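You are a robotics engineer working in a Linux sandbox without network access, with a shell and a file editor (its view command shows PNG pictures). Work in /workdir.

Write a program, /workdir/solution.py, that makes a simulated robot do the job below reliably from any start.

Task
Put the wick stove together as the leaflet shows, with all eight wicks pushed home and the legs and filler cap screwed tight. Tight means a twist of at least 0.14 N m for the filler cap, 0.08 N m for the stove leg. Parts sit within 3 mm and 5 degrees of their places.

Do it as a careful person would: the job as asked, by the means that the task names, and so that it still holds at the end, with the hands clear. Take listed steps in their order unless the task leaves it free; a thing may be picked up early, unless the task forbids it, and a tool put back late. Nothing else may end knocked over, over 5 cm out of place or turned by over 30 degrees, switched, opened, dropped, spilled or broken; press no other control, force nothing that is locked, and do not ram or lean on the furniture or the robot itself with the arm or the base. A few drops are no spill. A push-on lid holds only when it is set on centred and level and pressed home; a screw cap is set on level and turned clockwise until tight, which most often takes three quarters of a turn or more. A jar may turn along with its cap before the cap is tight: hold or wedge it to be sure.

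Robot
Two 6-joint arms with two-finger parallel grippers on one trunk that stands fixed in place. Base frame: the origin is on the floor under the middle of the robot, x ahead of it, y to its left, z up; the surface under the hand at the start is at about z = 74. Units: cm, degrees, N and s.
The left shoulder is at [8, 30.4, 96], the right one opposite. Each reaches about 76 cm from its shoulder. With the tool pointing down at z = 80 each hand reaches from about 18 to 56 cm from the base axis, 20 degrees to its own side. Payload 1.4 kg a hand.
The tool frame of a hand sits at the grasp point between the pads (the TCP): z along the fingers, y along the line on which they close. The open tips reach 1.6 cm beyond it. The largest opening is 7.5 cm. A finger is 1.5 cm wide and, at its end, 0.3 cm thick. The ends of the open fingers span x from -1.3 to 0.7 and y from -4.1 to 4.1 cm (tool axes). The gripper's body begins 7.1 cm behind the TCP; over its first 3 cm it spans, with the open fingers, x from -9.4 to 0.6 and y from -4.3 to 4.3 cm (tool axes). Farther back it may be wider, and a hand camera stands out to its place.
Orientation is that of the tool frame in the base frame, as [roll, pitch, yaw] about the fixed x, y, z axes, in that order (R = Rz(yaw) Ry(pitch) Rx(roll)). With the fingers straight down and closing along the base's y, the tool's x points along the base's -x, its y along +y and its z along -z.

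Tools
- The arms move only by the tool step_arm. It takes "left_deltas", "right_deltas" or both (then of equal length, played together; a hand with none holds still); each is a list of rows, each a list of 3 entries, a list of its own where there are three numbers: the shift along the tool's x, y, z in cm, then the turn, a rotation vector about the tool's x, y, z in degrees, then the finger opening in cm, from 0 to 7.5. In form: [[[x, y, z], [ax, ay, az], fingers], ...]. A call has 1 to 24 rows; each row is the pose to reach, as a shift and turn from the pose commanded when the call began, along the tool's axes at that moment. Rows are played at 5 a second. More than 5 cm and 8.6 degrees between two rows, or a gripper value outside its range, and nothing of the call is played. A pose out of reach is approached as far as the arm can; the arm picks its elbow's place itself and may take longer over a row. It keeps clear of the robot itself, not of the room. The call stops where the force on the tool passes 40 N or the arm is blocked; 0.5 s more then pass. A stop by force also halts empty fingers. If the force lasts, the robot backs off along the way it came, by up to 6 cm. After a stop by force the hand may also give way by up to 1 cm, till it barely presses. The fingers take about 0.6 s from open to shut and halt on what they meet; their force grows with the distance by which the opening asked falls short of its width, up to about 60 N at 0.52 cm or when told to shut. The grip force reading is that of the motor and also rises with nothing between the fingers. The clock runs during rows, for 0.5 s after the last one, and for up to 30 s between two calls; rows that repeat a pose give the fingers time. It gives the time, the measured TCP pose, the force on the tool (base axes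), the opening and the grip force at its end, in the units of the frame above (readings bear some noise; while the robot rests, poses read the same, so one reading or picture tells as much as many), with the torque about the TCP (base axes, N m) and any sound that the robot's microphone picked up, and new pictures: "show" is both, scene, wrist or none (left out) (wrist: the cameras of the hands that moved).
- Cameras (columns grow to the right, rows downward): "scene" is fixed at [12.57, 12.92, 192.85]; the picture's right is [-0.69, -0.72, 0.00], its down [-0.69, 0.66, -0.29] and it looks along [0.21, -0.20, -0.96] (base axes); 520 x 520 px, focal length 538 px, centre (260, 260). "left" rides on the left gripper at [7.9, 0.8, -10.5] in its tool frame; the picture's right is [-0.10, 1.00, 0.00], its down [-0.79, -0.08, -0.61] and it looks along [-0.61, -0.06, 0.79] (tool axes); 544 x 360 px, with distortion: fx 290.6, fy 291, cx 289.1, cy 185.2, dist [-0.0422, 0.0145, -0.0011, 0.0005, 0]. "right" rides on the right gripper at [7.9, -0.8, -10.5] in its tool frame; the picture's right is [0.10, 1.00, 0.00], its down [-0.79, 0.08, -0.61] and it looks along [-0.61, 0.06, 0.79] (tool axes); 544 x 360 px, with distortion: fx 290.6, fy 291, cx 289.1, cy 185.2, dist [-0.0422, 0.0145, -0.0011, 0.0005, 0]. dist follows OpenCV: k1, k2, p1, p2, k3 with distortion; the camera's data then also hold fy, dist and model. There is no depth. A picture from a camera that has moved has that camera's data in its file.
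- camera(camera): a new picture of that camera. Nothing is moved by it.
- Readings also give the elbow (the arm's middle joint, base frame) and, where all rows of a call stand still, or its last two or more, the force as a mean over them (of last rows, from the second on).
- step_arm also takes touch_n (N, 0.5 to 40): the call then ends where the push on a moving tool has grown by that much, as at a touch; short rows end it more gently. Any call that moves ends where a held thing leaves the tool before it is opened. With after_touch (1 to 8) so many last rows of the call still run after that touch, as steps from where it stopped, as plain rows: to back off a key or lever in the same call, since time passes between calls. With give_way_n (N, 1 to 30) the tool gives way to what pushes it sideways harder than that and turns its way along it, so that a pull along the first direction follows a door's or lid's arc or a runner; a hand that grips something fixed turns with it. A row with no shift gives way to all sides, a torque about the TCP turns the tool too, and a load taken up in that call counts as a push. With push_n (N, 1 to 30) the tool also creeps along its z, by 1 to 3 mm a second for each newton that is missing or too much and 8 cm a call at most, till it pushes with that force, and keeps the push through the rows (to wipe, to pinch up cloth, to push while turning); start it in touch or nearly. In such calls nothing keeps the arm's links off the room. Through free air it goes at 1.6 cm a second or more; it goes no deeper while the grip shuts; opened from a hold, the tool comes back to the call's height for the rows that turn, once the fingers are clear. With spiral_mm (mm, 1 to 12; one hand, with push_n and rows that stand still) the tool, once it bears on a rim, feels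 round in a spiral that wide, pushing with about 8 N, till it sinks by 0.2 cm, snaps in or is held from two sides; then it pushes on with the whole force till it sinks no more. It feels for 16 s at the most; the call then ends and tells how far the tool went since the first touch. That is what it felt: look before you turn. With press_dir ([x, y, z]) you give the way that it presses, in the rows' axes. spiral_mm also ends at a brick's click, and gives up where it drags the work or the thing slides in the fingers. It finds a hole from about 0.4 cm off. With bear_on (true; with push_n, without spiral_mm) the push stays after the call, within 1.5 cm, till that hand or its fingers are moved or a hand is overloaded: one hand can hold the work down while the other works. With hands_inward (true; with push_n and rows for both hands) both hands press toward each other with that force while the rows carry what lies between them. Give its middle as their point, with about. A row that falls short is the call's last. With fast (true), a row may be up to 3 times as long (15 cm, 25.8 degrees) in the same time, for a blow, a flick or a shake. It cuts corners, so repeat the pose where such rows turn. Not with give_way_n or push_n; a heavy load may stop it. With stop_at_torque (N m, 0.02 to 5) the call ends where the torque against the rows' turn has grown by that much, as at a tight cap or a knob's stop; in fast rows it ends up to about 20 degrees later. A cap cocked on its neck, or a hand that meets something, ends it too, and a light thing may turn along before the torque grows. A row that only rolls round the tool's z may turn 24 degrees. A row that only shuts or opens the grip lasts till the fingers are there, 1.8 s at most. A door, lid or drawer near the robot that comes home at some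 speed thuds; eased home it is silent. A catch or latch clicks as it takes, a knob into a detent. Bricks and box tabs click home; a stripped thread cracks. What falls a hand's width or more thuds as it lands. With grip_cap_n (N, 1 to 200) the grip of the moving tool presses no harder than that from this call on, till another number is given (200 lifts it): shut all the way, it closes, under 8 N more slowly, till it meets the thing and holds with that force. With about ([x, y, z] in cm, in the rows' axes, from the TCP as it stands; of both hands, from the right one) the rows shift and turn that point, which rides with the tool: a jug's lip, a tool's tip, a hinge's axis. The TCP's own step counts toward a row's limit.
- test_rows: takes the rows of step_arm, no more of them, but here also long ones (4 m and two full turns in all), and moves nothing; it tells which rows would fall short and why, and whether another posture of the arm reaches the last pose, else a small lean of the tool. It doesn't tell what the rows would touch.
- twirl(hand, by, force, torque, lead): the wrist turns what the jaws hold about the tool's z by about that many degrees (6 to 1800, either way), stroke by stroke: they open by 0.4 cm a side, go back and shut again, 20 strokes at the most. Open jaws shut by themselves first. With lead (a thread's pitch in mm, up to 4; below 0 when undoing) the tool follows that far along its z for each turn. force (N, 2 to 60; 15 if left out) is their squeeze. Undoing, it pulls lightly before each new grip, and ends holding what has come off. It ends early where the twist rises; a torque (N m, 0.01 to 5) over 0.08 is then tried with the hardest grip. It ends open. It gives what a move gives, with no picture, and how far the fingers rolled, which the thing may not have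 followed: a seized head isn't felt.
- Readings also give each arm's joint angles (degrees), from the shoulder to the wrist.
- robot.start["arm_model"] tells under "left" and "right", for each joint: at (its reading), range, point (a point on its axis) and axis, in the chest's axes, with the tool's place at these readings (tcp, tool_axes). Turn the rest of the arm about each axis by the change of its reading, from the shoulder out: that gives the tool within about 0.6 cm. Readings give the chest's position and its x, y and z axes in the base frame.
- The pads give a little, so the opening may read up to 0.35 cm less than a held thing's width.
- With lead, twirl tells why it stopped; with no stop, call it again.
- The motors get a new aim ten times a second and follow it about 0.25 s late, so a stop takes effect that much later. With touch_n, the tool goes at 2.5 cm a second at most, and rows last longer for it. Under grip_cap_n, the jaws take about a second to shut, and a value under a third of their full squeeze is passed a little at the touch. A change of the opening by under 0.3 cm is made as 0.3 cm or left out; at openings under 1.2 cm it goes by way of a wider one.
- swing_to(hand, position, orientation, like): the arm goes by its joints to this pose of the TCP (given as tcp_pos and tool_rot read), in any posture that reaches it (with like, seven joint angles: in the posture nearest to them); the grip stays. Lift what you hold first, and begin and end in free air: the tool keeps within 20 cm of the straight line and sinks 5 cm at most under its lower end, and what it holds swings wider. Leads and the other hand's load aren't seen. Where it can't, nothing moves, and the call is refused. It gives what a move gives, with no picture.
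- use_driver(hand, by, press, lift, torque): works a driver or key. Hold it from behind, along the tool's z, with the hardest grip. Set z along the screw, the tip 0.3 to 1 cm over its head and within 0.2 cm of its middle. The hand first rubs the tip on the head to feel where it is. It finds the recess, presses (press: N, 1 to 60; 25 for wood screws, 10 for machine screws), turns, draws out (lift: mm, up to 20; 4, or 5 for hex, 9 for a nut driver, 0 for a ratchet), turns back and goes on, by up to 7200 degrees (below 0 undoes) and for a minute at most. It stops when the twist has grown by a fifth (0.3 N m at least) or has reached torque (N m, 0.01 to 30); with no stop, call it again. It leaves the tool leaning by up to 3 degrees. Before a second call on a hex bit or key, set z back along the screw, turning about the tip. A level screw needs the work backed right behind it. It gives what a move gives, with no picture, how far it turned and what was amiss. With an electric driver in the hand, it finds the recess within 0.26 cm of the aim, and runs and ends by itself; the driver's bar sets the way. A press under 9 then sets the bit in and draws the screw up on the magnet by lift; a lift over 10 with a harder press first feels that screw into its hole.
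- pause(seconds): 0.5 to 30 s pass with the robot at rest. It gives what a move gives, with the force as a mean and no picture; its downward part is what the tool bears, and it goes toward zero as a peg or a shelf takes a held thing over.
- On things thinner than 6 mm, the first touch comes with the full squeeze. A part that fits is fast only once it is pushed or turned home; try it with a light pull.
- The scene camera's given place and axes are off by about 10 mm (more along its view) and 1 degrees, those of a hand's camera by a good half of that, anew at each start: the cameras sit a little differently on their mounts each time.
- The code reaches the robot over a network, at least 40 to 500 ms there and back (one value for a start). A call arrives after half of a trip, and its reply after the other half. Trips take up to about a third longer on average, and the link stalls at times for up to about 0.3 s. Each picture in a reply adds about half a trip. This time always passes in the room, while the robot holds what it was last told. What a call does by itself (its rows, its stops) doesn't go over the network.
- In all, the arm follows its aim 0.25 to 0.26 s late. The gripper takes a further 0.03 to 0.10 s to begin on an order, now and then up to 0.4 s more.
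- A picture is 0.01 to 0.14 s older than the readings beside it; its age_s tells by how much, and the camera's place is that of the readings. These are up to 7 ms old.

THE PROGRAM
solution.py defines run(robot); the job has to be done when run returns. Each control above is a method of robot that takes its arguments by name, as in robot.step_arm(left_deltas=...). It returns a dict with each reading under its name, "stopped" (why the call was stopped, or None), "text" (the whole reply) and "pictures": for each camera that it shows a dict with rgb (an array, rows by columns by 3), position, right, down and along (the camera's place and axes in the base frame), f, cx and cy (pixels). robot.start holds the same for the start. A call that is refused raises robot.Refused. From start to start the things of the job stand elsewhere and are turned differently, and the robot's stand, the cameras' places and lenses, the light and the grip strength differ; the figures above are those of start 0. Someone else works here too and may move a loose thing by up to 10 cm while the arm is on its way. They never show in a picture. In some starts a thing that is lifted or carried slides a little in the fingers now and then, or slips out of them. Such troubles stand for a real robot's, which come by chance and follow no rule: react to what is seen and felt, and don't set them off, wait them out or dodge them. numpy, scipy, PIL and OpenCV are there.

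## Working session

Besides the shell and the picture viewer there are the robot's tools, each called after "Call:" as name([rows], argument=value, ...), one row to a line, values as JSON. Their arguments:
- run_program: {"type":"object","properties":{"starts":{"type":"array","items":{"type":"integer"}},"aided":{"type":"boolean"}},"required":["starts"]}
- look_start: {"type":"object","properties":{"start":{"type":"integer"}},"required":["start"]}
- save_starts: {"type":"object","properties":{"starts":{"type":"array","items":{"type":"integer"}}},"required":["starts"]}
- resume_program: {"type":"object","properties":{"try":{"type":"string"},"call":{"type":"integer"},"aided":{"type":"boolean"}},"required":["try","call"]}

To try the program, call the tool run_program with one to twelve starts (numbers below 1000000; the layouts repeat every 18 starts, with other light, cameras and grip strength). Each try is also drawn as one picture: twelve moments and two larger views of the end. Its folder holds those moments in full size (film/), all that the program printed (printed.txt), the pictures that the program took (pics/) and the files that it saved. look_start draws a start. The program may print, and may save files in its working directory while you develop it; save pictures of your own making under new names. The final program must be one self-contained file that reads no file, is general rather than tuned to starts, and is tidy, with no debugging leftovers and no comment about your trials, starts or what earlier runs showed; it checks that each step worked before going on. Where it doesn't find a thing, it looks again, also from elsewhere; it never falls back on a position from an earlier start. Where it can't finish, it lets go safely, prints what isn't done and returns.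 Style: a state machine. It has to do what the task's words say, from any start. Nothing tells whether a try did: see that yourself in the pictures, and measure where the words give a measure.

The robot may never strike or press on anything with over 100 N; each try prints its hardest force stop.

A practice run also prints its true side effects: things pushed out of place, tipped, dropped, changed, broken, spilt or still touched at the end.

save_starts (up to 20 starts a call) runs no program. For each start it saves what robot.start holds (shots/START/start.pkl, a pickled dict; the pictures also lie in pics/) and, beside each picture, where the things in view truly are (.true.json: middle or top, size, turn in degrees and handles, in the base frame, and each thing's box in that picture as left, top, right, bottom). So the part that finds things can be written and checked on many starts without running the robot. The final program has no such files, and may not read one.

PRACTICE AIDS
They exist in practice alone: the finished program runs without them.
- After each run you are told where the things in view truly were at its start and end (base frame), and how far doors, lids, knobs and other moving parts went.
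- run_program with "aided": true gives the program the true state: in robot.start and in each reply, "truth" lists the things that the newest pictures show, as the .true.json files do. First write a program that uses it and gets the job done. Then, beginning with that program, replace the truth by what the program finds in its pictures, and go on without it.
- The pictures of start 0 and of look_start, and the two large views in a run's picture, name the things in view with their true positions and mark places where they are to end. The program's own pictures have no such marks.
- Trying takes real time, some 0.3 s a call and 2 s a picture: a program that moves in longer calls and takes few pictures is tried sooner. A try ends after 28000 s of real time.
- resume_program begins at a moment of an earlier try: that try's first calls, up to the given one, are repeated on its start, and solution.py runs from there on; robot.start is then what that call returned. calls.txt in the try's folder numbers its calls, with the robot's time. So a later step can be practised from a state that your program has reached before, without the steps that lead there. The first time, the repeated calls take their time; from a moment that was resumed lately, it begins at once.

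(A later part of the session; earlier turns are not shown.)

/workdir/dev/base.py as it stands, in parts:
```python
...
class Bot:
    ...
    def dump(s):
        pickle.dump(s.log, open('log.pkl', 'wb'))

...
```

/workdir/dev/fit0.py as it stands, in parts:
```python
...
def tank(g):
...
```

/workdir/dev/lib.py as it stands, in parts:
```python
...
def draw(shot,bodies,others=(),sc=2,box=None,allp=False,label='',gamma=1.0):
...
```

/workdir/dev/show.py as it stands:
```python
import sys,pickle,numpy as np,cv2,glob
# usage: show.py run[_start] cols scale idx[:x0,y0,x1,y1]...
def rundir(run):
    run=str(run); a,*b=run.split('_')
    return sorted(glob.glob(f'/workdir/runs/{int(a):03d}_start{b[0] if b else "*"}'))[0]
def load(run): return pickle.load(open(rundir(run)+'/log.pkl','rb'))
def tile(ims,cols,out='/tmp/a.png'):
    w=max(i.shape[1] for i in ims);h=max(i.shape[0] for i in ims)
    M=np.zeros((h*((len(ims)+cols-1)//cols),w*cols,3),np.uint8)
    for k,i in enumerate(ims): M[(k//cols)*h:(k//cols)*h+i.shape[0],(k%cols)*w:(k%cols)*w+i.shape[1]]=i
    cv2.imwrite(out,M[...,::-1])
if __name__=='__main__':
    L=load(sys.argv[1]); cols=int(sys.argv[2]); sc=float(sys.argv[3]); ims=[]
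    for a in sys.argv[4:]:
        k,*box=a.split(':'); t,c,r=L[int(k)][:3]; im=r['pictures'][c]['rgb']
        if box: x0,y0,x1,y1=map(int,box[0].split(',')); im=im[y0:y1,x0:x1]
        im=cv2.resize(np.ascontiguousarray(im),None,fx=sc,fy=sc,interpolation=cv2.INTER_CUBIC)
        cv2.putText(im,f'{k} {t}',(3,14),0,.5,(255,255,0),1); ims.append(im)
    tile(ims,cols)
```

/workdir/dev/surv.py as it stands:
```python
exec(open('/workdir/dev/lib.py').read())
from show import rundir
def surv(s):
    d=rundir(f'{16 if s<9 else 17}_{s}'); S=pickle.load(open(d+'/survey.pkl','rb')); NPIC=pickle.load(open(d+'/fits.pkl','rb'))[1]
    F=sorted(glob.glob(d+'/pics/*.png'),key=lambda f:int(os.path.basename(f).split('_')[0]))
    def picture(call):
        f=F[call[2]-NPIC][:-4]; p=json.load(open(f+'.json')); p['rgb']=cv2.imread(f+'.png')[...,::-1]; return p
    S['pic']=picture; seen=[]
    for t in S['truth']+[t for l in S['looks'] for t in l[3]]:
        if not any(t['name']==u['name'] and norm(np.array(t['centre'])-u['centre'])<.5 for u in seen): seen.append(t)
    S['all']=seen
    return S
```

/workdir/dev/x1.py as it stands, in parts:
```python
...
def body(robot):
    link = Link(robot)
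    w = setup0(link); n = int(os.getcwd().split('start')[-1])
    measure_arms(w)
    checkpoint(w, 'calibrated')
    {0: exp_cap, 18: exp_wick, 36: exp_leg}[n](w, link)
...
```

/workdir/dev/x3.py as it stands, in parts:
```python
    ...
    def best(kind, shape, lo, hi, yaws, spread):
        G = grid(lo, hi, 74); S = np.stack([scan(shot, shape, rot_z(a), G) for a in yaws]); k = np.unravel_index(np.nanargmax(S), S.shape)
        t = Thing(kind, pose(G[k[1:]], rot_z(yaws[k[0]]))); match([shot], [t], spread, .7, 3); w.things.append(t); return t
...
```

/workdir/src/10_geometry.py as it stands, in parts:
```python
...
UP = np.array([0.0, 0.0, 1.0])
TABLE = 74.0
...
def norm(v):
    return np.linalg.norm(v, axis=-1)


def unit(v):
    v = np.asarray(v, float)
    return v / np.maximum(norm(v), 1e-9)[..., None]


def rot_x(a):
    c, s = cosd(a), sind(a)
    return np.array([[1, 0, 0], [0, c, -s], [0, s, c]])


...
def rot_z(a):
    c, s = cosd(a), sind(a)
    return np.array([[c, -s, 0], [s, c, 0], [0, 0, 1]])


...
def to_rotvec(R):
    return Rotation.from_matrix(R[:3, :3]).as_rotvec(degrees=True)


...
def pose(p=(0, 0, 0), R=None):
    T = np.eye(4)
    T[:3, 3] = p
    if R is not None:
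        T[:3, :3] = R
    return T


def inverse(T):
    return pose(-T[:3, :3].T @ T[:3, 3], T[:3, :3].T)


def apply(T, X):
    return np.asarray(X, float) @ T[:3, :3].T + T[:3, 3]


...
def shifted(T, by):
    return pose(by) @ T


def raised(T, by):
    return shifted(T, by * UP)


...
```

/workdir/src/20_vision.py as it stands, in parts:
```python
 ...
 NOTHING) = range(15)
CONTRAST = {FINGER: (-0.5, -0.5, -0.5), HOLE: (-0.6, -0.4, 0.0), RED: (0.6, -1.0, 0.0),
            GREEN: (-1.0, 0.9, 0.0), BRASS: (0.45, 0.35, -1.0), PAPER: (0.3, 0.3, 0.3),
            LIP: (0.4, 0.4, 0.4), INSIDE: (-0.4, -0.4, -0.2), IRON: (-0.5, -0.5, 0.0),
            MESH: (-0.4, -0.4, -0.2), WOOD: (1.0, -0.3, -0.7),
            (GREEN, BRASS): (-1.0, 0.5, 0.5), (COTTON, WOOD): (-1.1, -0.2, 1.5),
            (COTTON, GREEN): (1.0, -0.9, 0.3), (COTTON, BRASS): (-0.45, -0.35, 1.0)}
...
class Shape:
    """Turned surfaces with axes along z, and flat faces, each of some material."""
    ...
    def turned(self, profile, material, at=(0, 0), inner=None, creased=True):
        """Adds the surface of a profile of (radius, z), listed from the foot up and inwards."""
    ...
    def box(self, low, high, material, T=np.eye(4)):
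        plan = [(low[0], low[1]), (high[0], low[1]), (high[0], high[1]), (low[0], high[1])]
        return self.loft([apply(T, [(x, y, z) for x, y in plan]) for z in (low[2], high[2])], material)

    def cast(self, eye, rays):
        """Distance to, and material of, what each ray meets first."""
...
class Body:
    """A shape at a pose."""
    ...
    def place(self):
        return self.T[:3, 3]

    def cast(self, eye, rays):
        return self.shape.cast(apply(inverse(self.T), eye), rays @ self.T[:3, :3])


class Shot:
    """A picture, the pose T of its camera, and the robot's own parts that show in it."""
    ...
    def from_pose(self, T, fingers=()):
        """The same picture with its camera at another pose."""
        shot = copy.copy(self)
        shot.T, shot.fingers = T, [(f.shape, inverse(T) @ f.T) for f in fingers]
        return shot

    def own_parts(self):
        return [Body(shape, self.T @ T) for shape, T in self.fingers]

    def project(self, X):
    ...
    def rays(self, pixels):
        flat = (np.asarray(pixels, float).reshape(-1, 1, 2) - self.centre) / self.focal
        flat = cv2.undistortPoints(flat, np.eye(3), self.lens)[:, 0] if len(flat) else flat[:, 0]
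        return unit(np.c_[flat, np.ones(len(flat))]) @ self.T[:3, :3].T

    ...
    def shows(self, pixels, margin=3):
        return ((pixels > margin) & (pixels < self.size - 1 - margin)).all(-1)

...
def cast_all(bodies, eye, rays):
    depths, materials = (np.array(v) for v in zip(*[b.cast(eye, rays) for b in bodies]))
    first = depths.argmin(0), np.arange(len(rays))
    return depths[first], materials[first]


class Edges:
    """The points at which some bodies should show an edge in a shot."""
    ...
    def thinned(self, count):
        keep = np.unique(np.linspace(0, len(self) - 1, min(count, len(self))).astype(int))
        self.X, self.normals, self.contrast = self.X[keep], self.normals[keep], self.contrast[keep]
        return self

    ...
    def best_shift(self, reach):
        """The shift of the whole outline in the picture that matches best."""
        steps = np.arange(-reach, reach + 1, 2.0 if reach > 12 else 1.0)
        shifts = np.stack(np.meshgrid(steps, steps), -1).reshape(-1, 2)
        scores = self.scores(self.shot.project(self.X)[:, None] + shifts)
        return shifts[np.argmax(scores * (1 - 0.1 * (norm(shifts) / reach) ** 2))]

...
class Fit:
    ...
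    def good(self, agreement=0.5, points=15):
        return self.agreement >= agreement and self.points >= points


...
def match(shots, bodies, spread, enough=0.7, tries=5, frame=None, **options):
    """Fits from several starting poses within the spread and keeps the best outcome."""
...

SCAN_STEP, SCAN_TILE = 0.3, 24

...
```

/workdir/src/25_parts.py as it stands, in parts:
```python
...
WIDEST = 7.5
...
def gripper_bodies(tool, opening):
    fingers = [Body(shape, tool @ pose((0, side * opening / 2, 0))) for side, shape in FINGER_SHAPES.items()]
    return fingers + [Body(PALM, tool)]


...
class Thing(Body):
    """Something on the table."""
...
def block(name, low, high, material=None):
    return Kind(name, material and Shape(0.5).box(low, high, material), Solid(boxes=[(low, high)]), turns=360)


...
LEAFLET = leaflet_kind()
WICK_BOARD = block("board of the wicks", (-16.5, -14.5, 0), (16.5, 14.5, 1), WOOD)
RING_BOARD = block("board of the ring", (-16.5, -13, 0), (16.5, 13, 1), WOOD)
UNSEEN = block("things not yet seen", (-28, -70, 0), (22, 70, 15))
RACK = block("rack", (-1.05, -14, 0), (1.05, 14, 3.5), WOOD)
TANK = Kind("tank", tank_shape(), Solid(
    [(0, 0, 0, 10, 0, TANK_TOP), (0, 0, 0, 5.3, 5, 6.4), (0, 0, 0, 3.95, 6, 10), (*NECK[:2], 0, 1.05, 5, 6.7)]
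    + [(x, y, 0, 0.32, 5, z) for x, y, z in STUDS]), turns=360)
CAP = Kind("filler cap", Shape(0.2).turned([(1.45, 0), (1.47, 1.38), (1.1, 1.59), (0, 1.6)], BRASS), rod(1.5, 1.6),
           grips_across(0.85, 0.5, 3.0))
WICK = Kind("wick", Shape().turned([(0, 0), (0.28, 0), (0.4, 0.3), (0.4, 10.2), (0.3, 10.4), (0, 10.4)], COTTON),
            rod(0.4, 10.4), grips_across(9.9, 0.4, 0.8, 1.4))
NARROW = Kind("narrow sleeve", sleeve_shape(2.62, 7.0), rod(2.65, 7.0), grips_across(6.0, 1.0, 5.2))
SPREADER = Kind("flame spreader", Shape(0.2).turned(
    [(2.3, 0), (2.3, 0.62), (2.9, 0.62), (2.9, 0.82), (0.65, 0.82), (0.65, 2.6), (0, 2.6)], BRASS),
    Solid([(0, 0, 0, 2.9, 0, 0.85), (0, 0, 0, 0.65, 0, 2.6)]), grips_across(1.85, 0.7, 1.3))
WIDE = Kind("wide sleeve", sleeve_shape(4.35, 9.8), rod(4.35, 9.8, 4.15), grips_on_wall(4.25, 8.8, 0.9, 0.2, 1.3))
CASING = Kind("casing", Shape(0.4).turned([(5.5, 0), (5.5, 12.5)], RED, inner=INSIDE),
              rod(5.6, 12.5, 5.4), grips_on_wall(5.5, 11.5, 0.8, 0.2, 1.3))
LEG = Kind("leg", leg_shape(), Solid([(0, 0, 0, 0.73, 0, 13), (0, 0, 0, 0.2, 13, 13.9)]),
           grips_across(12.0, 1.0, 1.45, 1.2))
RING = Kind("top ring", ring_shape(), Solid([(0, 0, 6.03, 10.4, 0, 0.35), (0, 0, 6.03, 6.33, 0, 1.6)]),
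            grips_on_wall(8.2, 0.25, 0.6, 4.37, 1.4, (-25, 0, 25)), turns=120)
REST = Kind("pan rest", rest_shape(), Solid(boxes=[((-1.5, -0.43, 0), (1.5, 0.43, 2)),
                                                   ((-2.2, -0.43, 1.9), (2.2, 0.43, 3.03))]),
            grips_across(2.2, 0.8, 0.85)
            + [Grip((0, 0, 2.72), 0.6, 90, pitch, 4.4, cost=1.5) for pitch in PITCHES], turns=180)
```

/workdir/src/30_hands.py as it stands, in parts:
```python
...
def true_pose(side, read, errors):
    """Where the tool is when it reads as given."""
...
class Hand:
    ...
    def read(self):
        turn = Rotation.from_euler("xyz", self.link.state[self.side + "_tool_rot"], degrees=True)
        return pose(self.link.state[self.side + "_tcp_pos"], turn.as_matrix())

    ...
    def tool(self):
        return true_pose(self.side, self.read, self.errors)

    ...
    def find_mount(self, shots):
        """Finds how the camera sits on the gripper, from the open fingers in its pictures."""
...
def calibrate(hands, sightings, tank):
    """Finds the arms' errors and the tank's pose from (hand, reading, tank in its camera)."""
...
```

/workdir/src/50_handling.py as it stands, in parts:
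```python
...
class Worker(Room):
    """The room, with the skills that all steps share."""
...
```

View /tmp/a.png

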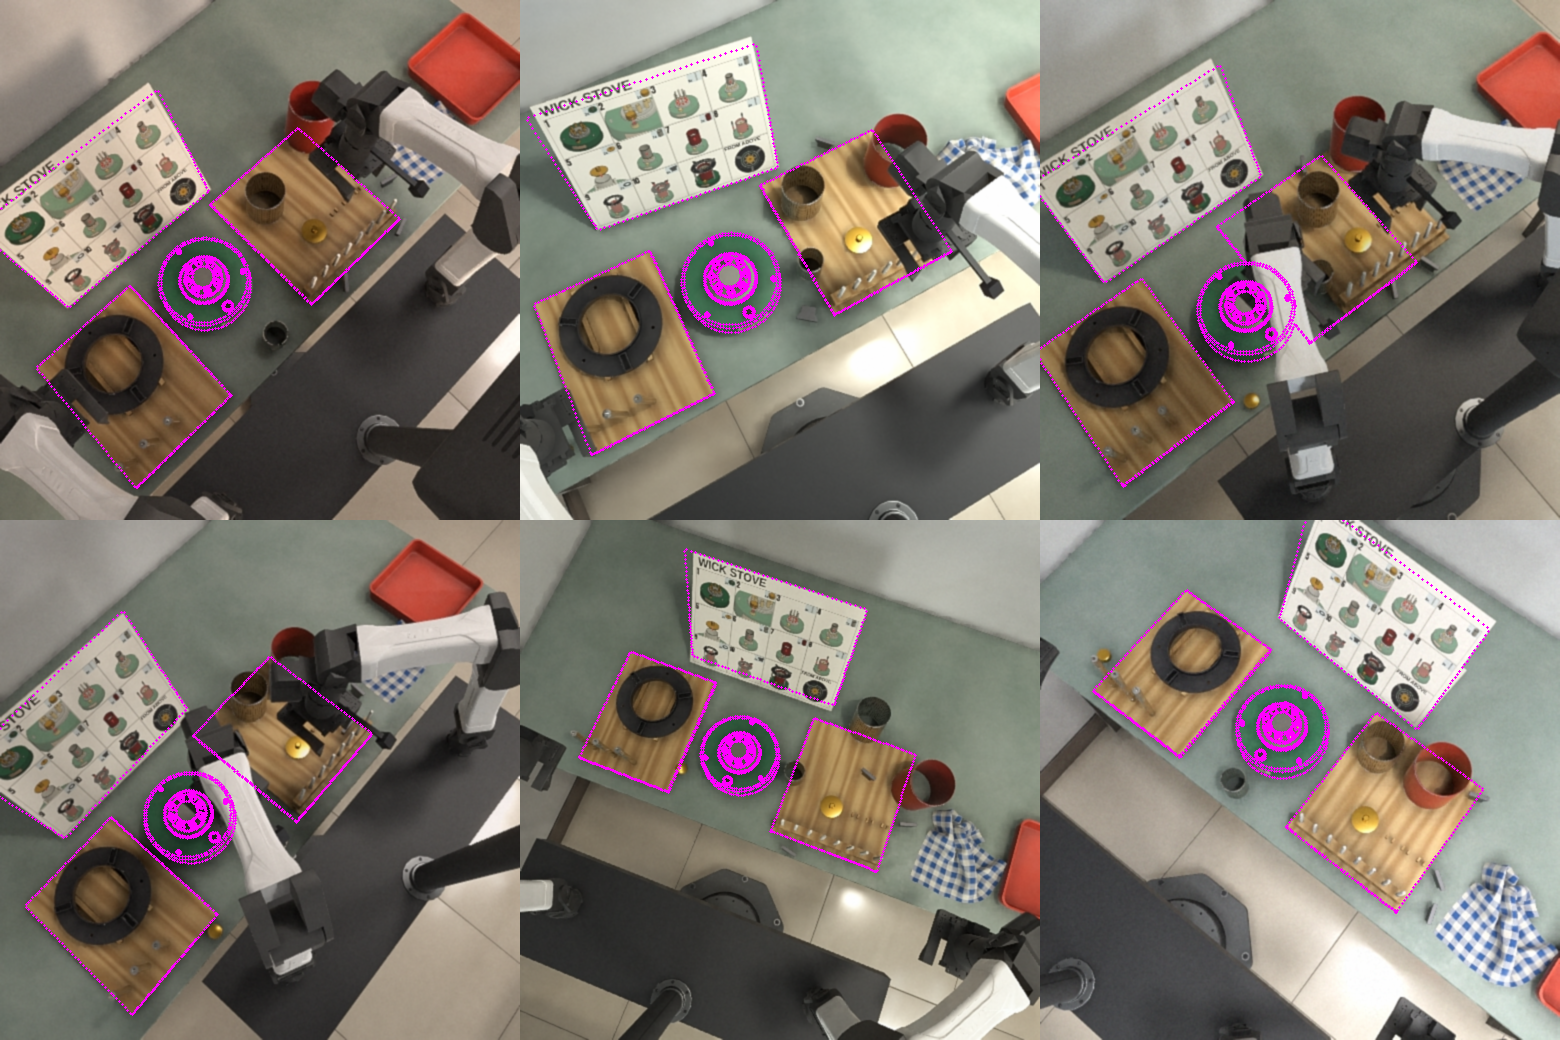

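```bash
cd /workdir && rm /tmp/a.png; cat > /tmp/t4.py <<'E'
exec(open('/workdir/dev/surv.py').read())
S=surv(13); print([len(l[3]) for l in S['looks']]); tile([np.ascontiguousarray(cv2.resize(S['pic'](l[2])['rgb'][::-1,::-1],None,fx=.72,fy=.72,interpolation=cv2.INTER_AREA)) for l in S['looks']],4)
E
python3 /tmp/t4.py
```

```text
[16, 16, 16, 16, 16, 16, 16, 16, 16, 16, 16, 16, 16, 16, 16, 16]
```

View /tmp/a.png

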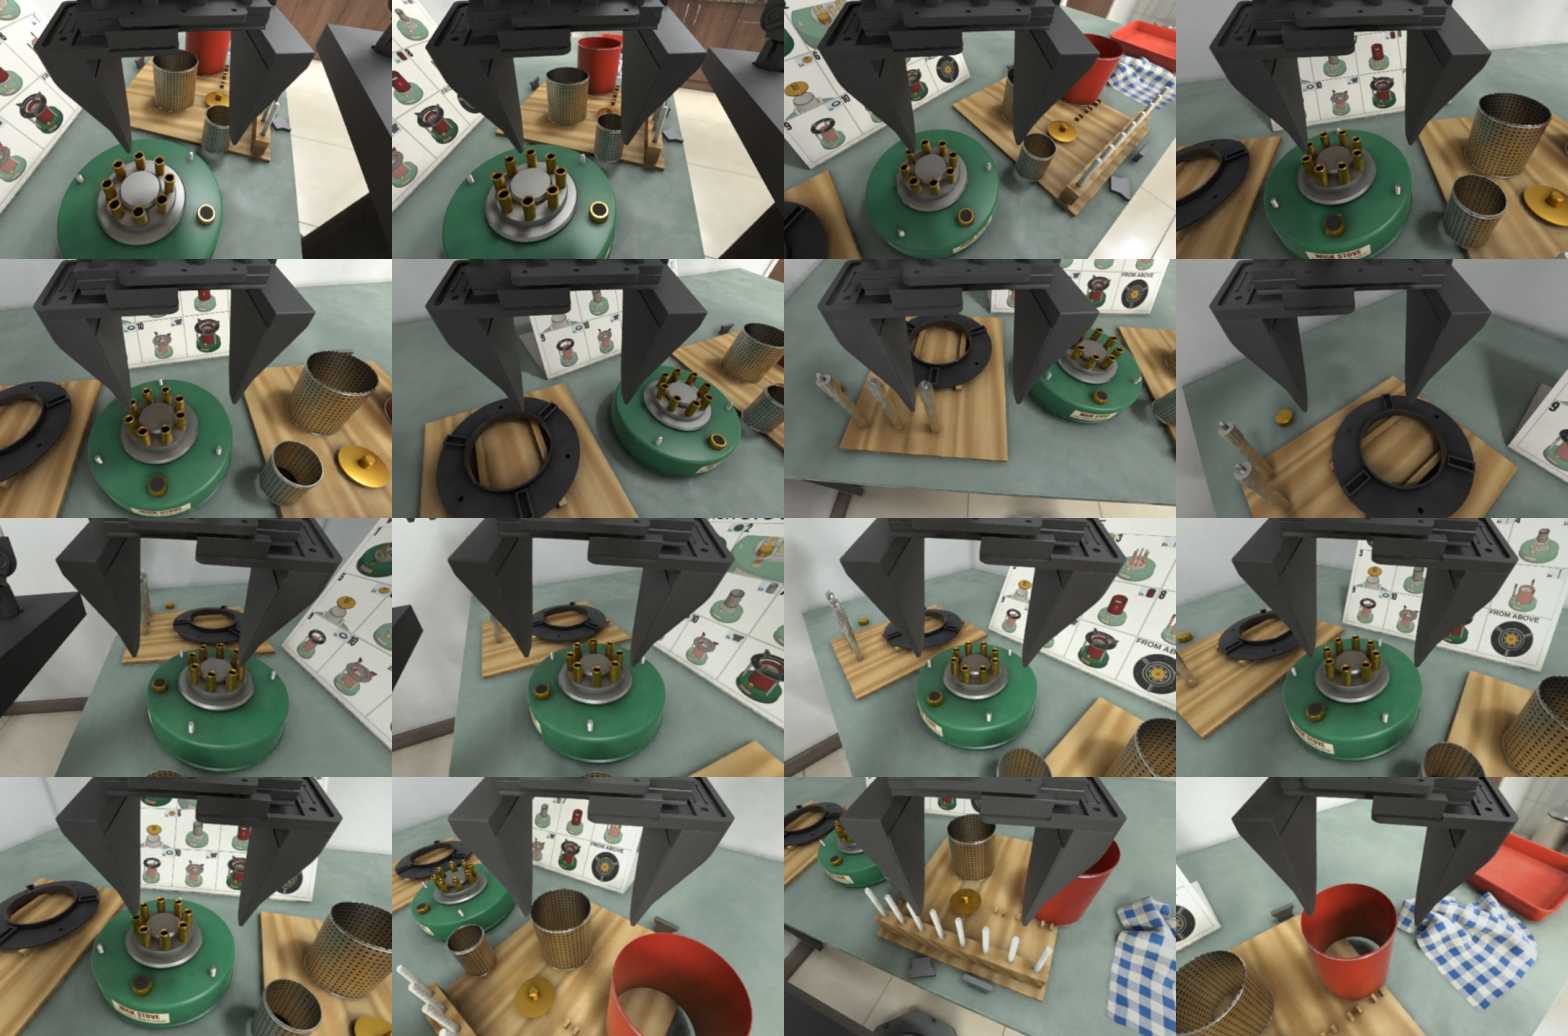

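```bash
cd /workdir && python3 - <<'E'
p='src/20_vision.py'; s=open(p).read()
s=s.replace("CONTRAST = {FINGER: (-0.5, -0.5, -0.5), HOLE: (-0.6, -0.4, 0.0), RED: (0.6, -1.0, 0.0),\n            GREEN:","CONTRAST = {FINGER: (-0.5, -0.5, -0.5), HOLE: (-0.6, -0.4, 0.0), COTTON: (-0.7, -0.2, 1.5), RED: (0.6, -1.0, 0.0),\n            GREEN:")
s=s.replace("(GREEN, BRASS): (-1.0, 0.5, 0.5), (COTTON, WOOD): (-1.1, -0.2, 1.5),","(GREEN, BRASS): (-1.0, 0.5, 0.5),")
i=s.index("SCAN_STEP")
s=s[:i]+'''SCAN_STEP, SCAN_TILE = 0.3, 20


def grid(low, high):
    x, y = (np.arange(a, b, SCAN_STEP) for a, b in zip(low[:2], high[:2]))
    return np.stack(np.meshgrid(x, y, [TABLE], indexing="ij"), -1)[:, :, 0]


def scan(shot, body, places, sight, points=40):
    """How well a shot shows the body, shifted to each of a grid of places; NaN out of sight."""
    scores = np.full(places.shape[:2], np.nan, np.float32)
    bare = shot.from_pose(shot.T)
    for i, j in itertools.product(*(range(0, n, SCAN_TILE) for n in places.shape[:2])):
        part = np.s_[i:i + SCAN_TILE, j:j + SCAN_TILE]
        if sight[part].any():
            spots = places[part][sight[part]]
            edges = Edges(bare, [Body(body.shape, shifted(body.T, spots.mean(0)))]).thinned(points)
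            if len(edges) >= 10:
                scores[part][sight[part]] = edges.scores(shot.project(edges.X[:, None] + (spots - spots.mean(0))))
    return scores
'''
open(p,'w').write(s)
p='src/25_parts.py'; s=open(p).read()
s=s.replace('''RACK = block("rack", (-1.05, -14, 0), (1.05, 14, 3.5), WOOD)\n''','')
s=s.replace('''WICK_BOARD = block("board of the wicks", (-16.5, -14.5, 0), (16.5, 14.5, 1), WOOD)
RING_BOARD = block("board of the ring", (-16.5, -13, 0), (16.5, 13, 1), WOOD)
''','''WICK_BOARD = block("board of the wicks", (-16.5, -14.5, 0), (16.5, 14.5, 1), WOOD)
RING_BOARD = block("board of the ring", (-16.5, -13, 0), (16.5, 13, 1), WOOD)
RACK = block("rack", (-1.05, -14, 0), (1.05, 14, 3.5), WOOD)
''')
open(p,'w').write(s)
E
cat >> dev/surv.py <<'E'
class FL:
    def __init__(s,r): s.state=dict(r)
def prepared(s):
    """calibrated shots of layout s (cached)"""
    S=surv(s); link=FL(S['start']); w=Worker(link); H={h.side:h for h in w.hands}; K={k.name:k for k in globals().values() if isinstance(k,Kind)}
    cache=f'/tmp/prep{s}.pkl'
    def shot(l):
        h=H[l[0]]; tool=true_pose(h.side,l[1],h.errors); return Shot(S['pic'](l[2]),tool@h.mount,gripper_bodies(tool,WIDEST))
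    w.things=[Thing(K[n],T) for n,T in S['things'][:4]]; w.tank=w.things[0]; w.tank.fitted=True; scene=Shot(S['pic'](S['scene']))
    if os.path.exists(cache):
        C=pickle.load(open(cache,'rb')); scene.T=C['scene']
        for h in w.hands: h.errors,h.mount=C[h.side]
        for t,T in zip(w.things,C['things']): t.T=T
    else:
        sight=[]
        for h in w.hands:
            L=[l for l in S['looks'] if l[0]==h.side]; ok=h.find_mount([shot(l) for l in L[:5]]); A=[]
            for l in L:
                sh=shot(l); b=Body(TANK.shape,w.tank.T); F=match([sh],[b],[1,1,1,3,3,3],.75,6,raised(b.T,8),jump=40,reaches=(8,5,3.5,2.5,2,2)); A.append(F.agreement)
                if F.good(.68,150): sight.append((h,l[1],inverse(sh.T)@b.T))
            print(s,h.side,ok,np.round(A,2))
        old=w.tank.T; new=calibrate(w.hands,sight,old)
        move=new@inverse(old); scene.T=move@scene.T
        for t in w.things: t.T=move@t.T
        shots=[shot(l) for l in S['looks']]
        for b in w.things[2:]:
            F=match(shots,[b],[1,1,.01,.01,.01,2],.6,2,others=[w.tank],jump=10); print('   board',round(F.agreement,2),b.place)
        B=[Body(t.shape,t.T) for t in w.things if t.kind is not LEAFLET]; F=match([scene],B,[1,1,2,1.5,1.5,1.5],.7,3,jump=8); scene.T=inverse(F.motion)@scene.T; print('   scene',round(F.agreement,2),F.motion[:3,3])
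        pickle.dump({'scene':scene.T,'things':[t.T for t in w.things],**{h.side:(h.errors,h.mount) for h in w.hands}},open(cache,'wb'))
    tt=[t for t in S['all'] if t['name']=='stove tank'][0]; S['to_mine']=w.tank.T@inverse(pose((*tt['centre'][:2],74),rot_z(tt['yaw']+90)))
    return S,w,[scene]+[shot(l) for l in S['looks']]
E
cat > /tmp/t5.py <<'E'
exec(open('/workdir/dev/surv.py').read())
for s in map(int,sys.argv[1:]):
    t=time.time(); S,w,shots=prepared(s); wk=apply(S['to_mine'],[t['centre'] for t in S['all'] if 'wick' in t['name']]).mean(0)
    print(s,'OFF',(S['to_mine']@pose(w.tank.place))[:3,3]-w.tank.place,to_rotvec(S['to_mine'])[2].round(1),'rack on board',apply(inverse(w.things[3].T),wk),'%.0fs'%(time.time()-t))
E
export OMP_NUM_THREADS=1 OPENBLAS_NUM_THREADS=1; python3 /tmp/t5.py 0 1 2 3 4 5 6 7 8 > /tmp/o1 & python3 /tmp/t5.py 9 10 11 12 13 14 15 16 17 > /tmp/o2; wait; cat /tmp/o1 /tmp/o2 | grep OFF; head -12 /tmp/o1; grep -h False /tmp/o1 /tmp/o2
```

```text
0 OFF [0.83 0.41 0.  ] 0.8 rack on board [-13.9    0.23   6.2 ] 7s
1 OFF [ 0.45 -1.32 -0.  ] -1.7 rack on board [-13.7    0.21   6.21] 7s
2 OFF [-1.37  0.19  0.  ] 0.4 rack on board [-14.15   0.61   6.17] 6s
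3 OFF [-0.34 -0.53 -0.  ] -1.2 rack on board [-14.07   0.41   6.2 ] 7s
4 OFF [-0.24  0.14  0.  ] 0.7 rack on board [-13.91   0.28   6.18] 6s
5 OFF [ 0.63 -0.46  0.  ] -0.3 rack on board [-13.83   0.33   6.2 ] 6s
6 OFF [ 0.06  0.46 -0.  ] 1.1 rack on board [-13.73   0.24   6.18] 6s
7 OFF [ 2.28 24.14  0.  ] 0.6 rack on board [-23.16  -9.6    6.19] 18s
8 OFF [-0.55  0.34 -0.  ] 0.8 rack on board [-13.96   0.13   6.19] 6s
9 OFF [0.01 0.44 0.  ] -0.0 rack on board [-14.24   0.43   6.21] 7s
10 OFF [ 0.09 -0.7   0.  ] -1.4 rack on board [-14.     0.42   6.2 ] 6s
11 OFF [ 0.21 -1.63 -0.  ] -2.4 rack on board [-12.36   0.32   5.78] 7s
12 OFF [ 0.27 -0.79 -0.  ] -0.3 rack on board [-14.03   0.15   6.2 ] 7s
13 OFF [-1.32  0.83 -0.  ] 0.7 rack on board [-13.86  -0.04   6.21] 10s
14 OFF [ 0.72 -0.73  0.  ] -0.8 rack on board [-14.06   0.35   6.2 ] 6s
15 OFF [ 0.66 -0.35 -0.  ] -1.3 rack on board [-14.21   0.58   6.21] 7s
16 OFF [ 0.03 -0.54 -0.  ] -1.4 rack on board [-14.09   0.33   6.21] 6s
17 OFF [-0.86  0.99  0.  ] 1.7 rack on board [-13.97   0.41   6.18] 6s
0 left True [0.88 0.9  0.94 0.92 0.93 0.87 0.8  0.  ]
0 right True [0.99 0.94 0.94 0.93 0.93 0.93 0.92 0.  ]
   board 0.54 [38.16 28.21 73.98]
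   board 0.43 [ 40.63 -25.94  74.  ]
   scene 0.93 [ 0.34 -0.75  0.58]
0 OFF [0.83 0.41 0.  ] 0.8 rack on board [-13.9    0.23   6.2 ] 7s
1 left True [0.95 0.94 0.98 0.93 0.97 0.84 0.88 0.  ]
1 right True [0.9  0.91 0.94 0.93 0.93 0.86 0.92 0.  ]
   board 0.74 [50.93 34.31 74.01]
   board 0.52 [ 48.8  -22.56  73.98]
   scene 0.95 [ 0.62 -0.41 -2.35]
1 OFF [ 0.45 -1.32 -0.  ] -1.7 rack on board [-13.7    0.21   6.21] 7s
```

```bash
cd /workdir && grep -A5 "^7 left" /tmp/o1; grep -A5 "^13 left" /tmp/o2; cat > /tmp/t6.py <<'E'
exec(open('/workdir/dev/surv.py').read())
ims=[]
for s in (7,):
    S=surv(s); K={k.name:k for k in globals().values() if isinstance(k,Kind)}; ims.append(draw(Shot(S['pic'](S['scene'])),[Thing(K[n],T) for n,T in S['things'][:4]],sc=1))
tile(ims,1)
E
python3 /tmp/t6.py
```

```text
7 left True [0.17 0.15 0.19 0.13 0.18 0.17 0.13 0.4 ]
7 right True [0.15 0.15 0.13 0.12 0.19 0.26 0.25 0.23]
   board 0.12 [47.3  47.02 74.  ]
   board 0.04 [61.36 12.94 74.  ]
   scene 0.21 [-0.34  2.88 -0.95]
7 OFF [ 2.28 24.14  0.  ] 0.6 rack on board [-23.16  -9.6    6.19] 18s
13 left True [0.92 0.93 0.98 0.92 0.95 0.22 0.2  0.  ]
13 right True [0.2  0.18 0.94 0.94 0.94 0.83 0.87 0.  ]
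   board 0.61 [42.94 40.86 73.98]
   board 0.43 [ 43.4  -15.16  73.99]
   scene 0.88 [-1.04 -2.6   0.47]
13 OFF [-1.32  0.83 -0.  ] 0.7 rack on board [-13.86  -0.04   6.21] 10s
```

View /tmp/a.png

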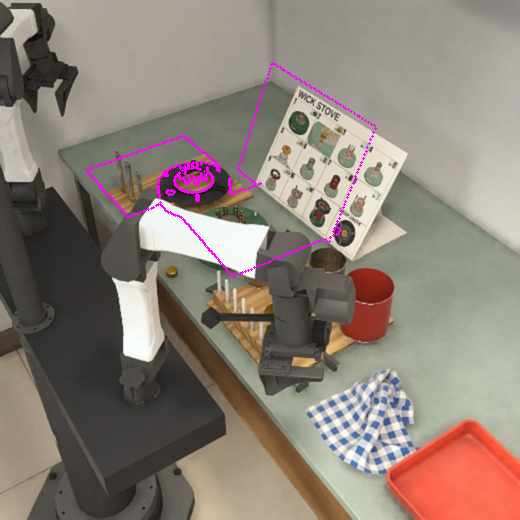

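```bash
cd /workdir
python3 - <<'E'
p='src/20_vision.py'; s=open(p).read()
s=s.replace('''        scores = self.scores(self.shot.project(self.X)[:, None] + shifts)
''','''        few = copy.copy(self).thinned(120)
        scores = few.scores(self.shot.project(few.X)[:, None] + shifts)
''')
s+='''

def evidence(shots, body, middle, places, others):
    """How well all shots together show the body at each of the places."""
    total, count = np.zeros(places.shape[:2]), np.zeros(places.shape[:2])
    some = places[::4, ::4].reshape(-1, 3) + middle
    for shot in shots:
        distance = norm(some - shot.eye)
        sight = shot.shows(shot.project(some), 12) & (distance < 0.24 * shot.focal[0] + 20 * (not shot.fingers))
        if sight.any():
            bodies = [*others, *shot.own_parts(), Body(Shape(), shot.T)]
            sight[sight] = cast_all(bodies, shot.eye, unit(some[sight] - shot.eye))[0] > distance[sight] - 2.5
            sight = sight.reshape(places[::4, ::4].shape[:2]).repeat(4, 0).repeat(4, 1)[:len(places), :places.shape[1]]
            scores = np.nan_to_num(scan(shot, body, places, sight))
            total += sight * cv2.dilate(scores, np.ones((5, 5), np.uint8))
            count += sight
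    return cv2.GaussianBlur(total / (count + 1), (0, 0), 1)
'''
open(p,'w').write(s)
E
cat > /tmp/t7.py <<'E'
exec(open('/workdir/dev/surv.py').read())
PL={WICK:Shape().turned([(0.4,3.8),(0.4,10.2),(0.3,10.4),(0,10.4)],COTTON,creased=False), RING:Shape(.4).turned([(6.03, 0), (10.4, 0), (10.4, 0.33), (6.33, 0.33), (6.33, 1.6),(6.03, 1.6), (6.03, 0)], IRON)}
NAMES={WICK:'wick',NARROW:'narrow',SPREADER:'spreader',WIDE:'wide',CASING:'casing',RING:'ring',CAP:'cap',LEG:'leg',REST:'rest'}
for s in map(int,sys.argv[1:]):
    S,w,shots=prepared(s); c=w.tank.place; boards=w.things[2:4]; out=[]
    G=grid((min(b.place[0] for b in boards)-23,c[1]-56),(c[0]+26,c[1]+54))
    for b in boards: G[...,2]=np.where((b.kind.solid.distance(apply(inverse(b.T),G.reshape(-1,3)*(1,1,0)+(0,0,74.5)))<0).reshape(G.shape[:2]),75,G[...,2])
    known=list(w.things[:2])+[Thing(RACK,boards[1].T@pose((-14,.25,1)))]
    for kind,n in ((CASING,1),(RING,1),(WIDE,1),(NARROW,1),(SPREADER,1),(WICK,8),(CAP,1),(LEG,3),(REST,3)):
        t0=time.time(); poses=[pose((0,0,1.2*(kind is RING)))] if kind is not REST else [pose(R=rot_z(a)) for a in range(0,180,20)]+[pose((0,0,.43),rot_z(a)@rot_x(90))@pose((0,0,-1.5)) for a in range(0,360,30)]
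        E=np.stack([evidence(shots,Body(PL.get(kind,kind.shape),T),apply(T,kind.height*.7*UP),G,known) for T in poses]); best=E.max(0); res=[]
        TR=apply(S['to_mine'],np.array([t['centre'] for t in S['all'] if NAMES[kind] in t['name']]).reshape(-1,3))
        for t in known: best[(t.kind.solid.distance(apply(inverse(t.T),G.reshape(-1,3)+(0,0,1.3)))<.3*(t.kind is not RACK or kind is not WICK)-9*(t.kind is RACK and kind is WICK)).reshape(best.shape)]=0
        for k in range(n+1):
            i=np.unravel_index(best.argmax(),best.shape); p=G[i]; e=norm((TR-p)[:,:2]).min() if len(TR) else -1
            res.append((best[i],e,p,E[:,i[0],i[1]].argmax())); best[norm((G-p)[...,:2])<max(2.4,1.5*kind.radius)]=0
            if k<n: known.append(Thing(kind,shifted(poses[res[-1][3]],p)))
        if kind is WICK: out.append(f"wick {res[0][0]:.0f}-{res[7][0]:.0f}/{res[8][0]:.0f} e{max(r[1] for r in res[:8]):.1f}")
        else: out.append(NAMES[kind][:4]+' '+','.join(f'{r[0]:.0f}' for r in res[:n])+f'/{res[n][0]:.0f}'+(' e'+','.join(f'{r[1]:.1f}' for r in res[:n]) if len(TR) else ''))
    print(s,'|'.join(out),'%.0fs'%(time.time()-t0),flush=True)
    pickle.dump([(t.kind.name,t.T) for t in known],open(f'/tmp/found{s}.pkl','wb'))
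E
export OMP_NUM_THREADS=1 OPENBLAS_NUM_THREADS=1; time (python3 /tmp/t7.py 0 1 2 3 > /tmp/o1 & python3 /tmp/t7.py 11 12 13 17 > /tmp/o2; wait); cat /tmp/o1 /tmp/o2
```

```text
0 casi 8/3 e1.0|ring 11/4 e0.2|wide 8/3 e0.3|narr 7/4 e0.2|spre 8/4 e0.2|wick 11-9/8 e33.0|cap 4/4|leg 7,7,7/7|rest 10,9,9/8 e12.0,21.6,1.8 63s
1 casi 8/3 e0.8|ring 11/4 e0.1|wide 7/3 e0.2|narr 7/3 e0.0|spre 6/4 e0.4|wick 13-9/9 e32.2|cap 14/5|leg 6,6,6/6|rest 11,10,8/7 e0.1,0.3,32.0 64s
2 casi 8/2 e0.5|ring 12/3 e0.3|wide 6/2 e0.3|narr 7/3 e0.2|spre 5/5 e0.3|wick 13-7/7 e58.5|cap 11/5|leg 6,6,6/6|rest 9,9,8/8 e25.1,1.4,0.4 60s
3 casi 8/3 e0.8|ring 12/4 e0.2|wide 6/3 e0.2|narr 7/4 e0.4|spre 5/5 e0.5|wick 12-9/9 e18.1|cap 10/5|leg 7,7,7/7|rest 10,10,8/8 e35.4,0.4,21.6 64s
11 casi 6/2 e1.1|ring 11/5 e0.3|wide 4/3 e1.2|narr 9/3 e0.1|spre 6/4 e0.2|wick 15-7/7 e16.8|cap 9/5 e0.7|leg 6,6,6/6 e41.5,80.9,35.5|rest 13,9,8/8 e0.2,15.0,60.9 63s
12 casi 8/3 e0.3|ring 13/4 e0.0|wide 6/3 e0.2|narr 7/3 e0.2|spre 7/4 e0.2|wick 13-8/8 e25.4|cap 11/5|leg 7,7,7/7|rest 9,9,9/9 e7.0,63.4,5.5 67s
13 casi 9/2 e0.5|ring 11/3 e0.3|wide 8/3 e0.3|narr 9/4 e0.1|spre 7/4 e0.3|wick 15-8/8 e12.1|cap 6/5|leg 7,6,6/6|rest 11,9,8/8 e35.1,23.5,15.0 70s
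17 casi 9/2 e0.1|ring 13/4 e0.1|wide 8/3 e0.1|narr 8/4 e0.2|spre 5/4 e0.2|wick 10-9/8 e24.2|cap 12/5|leg 7,7,7/7|rest 9,9,8/8 e0.4,18.1,15.2 66s
real	5m54.893s
user	11m24.248s
sys	0m1.562s
```

```bash
cd /workdir && cat > /tmp/t8.py <<'E'
exec(open('/workdir/dev/surv.py').read())
import collections
def chroma(rgb):
    L=np.log(rgb+8); return np.stack([L[...,0]-L[...,1],L[...,2]-L[...,1],L.mean(-1)],-1)
ALL=collections.defaultdict(list)
for s in (0,1,2,3,4,5,6,8,9,10,11,12,13,14,15,16,17):
    S,w,shots=prepared(s); B={}
    for t in S['all']:
        c=apply(S['to_mine'],t['centre']); k={'cotton wick':WICK,'flame spreader':SPREADER,'pan rest':REST,'burner casing':CASING,'top ring':RING,'wide pierced sleeve':WIDE,'narrow pierced sleeve':NARROW}.get(t['name'])
        if k: B.setdefault(k.name,[]).append(Body(k.shape,pose(c,rot_z(t['yaw']+90*(k is RING))@rot_x(t['tilt']*(k is REST)))@pose((0,0,-k.height/2))))
    bodies=[(n,b) for n in B for b in B[n]]+[(t.kind.name,t) for t in w.things]+[('table',Body(Shape().box((-14,-35,-1),(20,35,0),STEEL),w.tank.T))]
    for ci,sh in enumerate(shots):
        px=np.stack(np.meshgrid(np.arange(4,sh.size[0]-4,3),np.arange(4,sh.size[1]-4,3)),-1); rays=sh.rays(px.reshape(-1,2))
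        if ci not in (0,3,6,7,11,14,15): continue
        D=np.array([b.cast(sh.eye,rays)[0] for _,b in bodies]+[b.cast(sh.eye,rays)[0]*.5 for b in sh.own_parts()]); lab=np.where(D.min(0)<1e5,D.argmin(0),-1).reshape(px.shape[:2]); C=chroma(sh.rgb[px[...,1],px[...,0]])
        ref=np.median(C[lab==len(bodies)-1],0); ALL['REF'].append(ref[None])
        for i,(n,b) in enumerate(bodies):
            m=cv2.erode((lab==i).astype(np.uint8),np.ones((3,3) if n not in ('wick',) else (1,1),np.uint8))>0
            if m.sum()>3: v=C[m]-ref; ALL[n].append(v[np.linspace(0,len(v)-1,30).astype(int)])
for n,v in ALL.items():
    v=np.vstack(v); print(f'{n:20s}',*[np.percentile(v[:,k],[5,25,50,75,95]) for k in range(3)])
E
python3 /tmp/t8.py
```

```text
REF                  [-0.11 -0.1  -0.08 -0.06 -0.03] [-0.12 -0.1  -0.06 -0.04 -0.02] [4.52 4.65 4.74 4.81 4.99]
wick                 [0.07 0.1  0.15 0.24 0.3 ] [-0.3  -0.2  -0.06  0.01  0.04] [-0.32 -0.06  0.11  0.33  0.64]
flame spreader       [0.2  0.32 0.35 0.38 0.45] [-1.11 -0.89 -0.84 -0.79 -0.58] [-0.68 -0.42 -0.21 -0.    0.4 ]
wide sleeve          [0.03 0.14 0.26 0.31 0.34] [-0.39 -0.34 -0.24 -0.1  -0.03] [-1.13 -0.72 -0.48 -0.3  -0.09]
casing               [0.65 0.85 0.98 1.06 1.28] [-0.35 -0.28 -0.21 -0.12 -0.04] [-1.33 -0.94 -0.69 -0.46 -0.15]
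top ring             [0.07 0.09 0.1  0.11 0.17] [0.   0.07 0.08 0.1  0.12] [-1.54 -1.06 -0.89 -0.74 -0.45]
tank                 [-0.53 -0.44 -0.34  0.08  0.27] [-0.7  -0.23 -0.19 -0.11  0.03] [-0.96 -0.57 -0.39 -0.23  0.08]
leaflet              [-0.02  0.08  0.09  0.1   0.26] [-0.09  0.    0.02  0.03  0.06] [-0.56  0.17  0.51  0.63  0.78]
board of the ring    [0.25 0.27 0.29 0.32 0.34] [-0.37 -0.33 -0.3  -0.28 -0.25] [-0.51 -0.19 -0.03  0.1   0.24]
board of the wicks   [0.24 0.26 0.28 0.3  0.33] [-0.36 -0.32 -0.29 -0.27 -0.23] [-0.46 -0.03  0.12  0.24  0.42]
table                [-0.02 -0.01 -0.    0.01  0.02] [-0.02 -0.    0.    0.01  0.02] [-0.6  -0.12  0.01  0.09  0.18]
pan rest             [0.01 0.05 0.08 0.12 0.28] [-0.21  0.    0.04  0.08  0.09] [-0.88 -0.56 -0.31 -0.05  0.23]
narrow sleeve        [-0.02  0.04  0.23  0.3   0.33] [-0.4  -0.33 -0.2  -0.06 -0.02] [-1.19 -0.86 -0.62 -0.44 -0.1 ]
```

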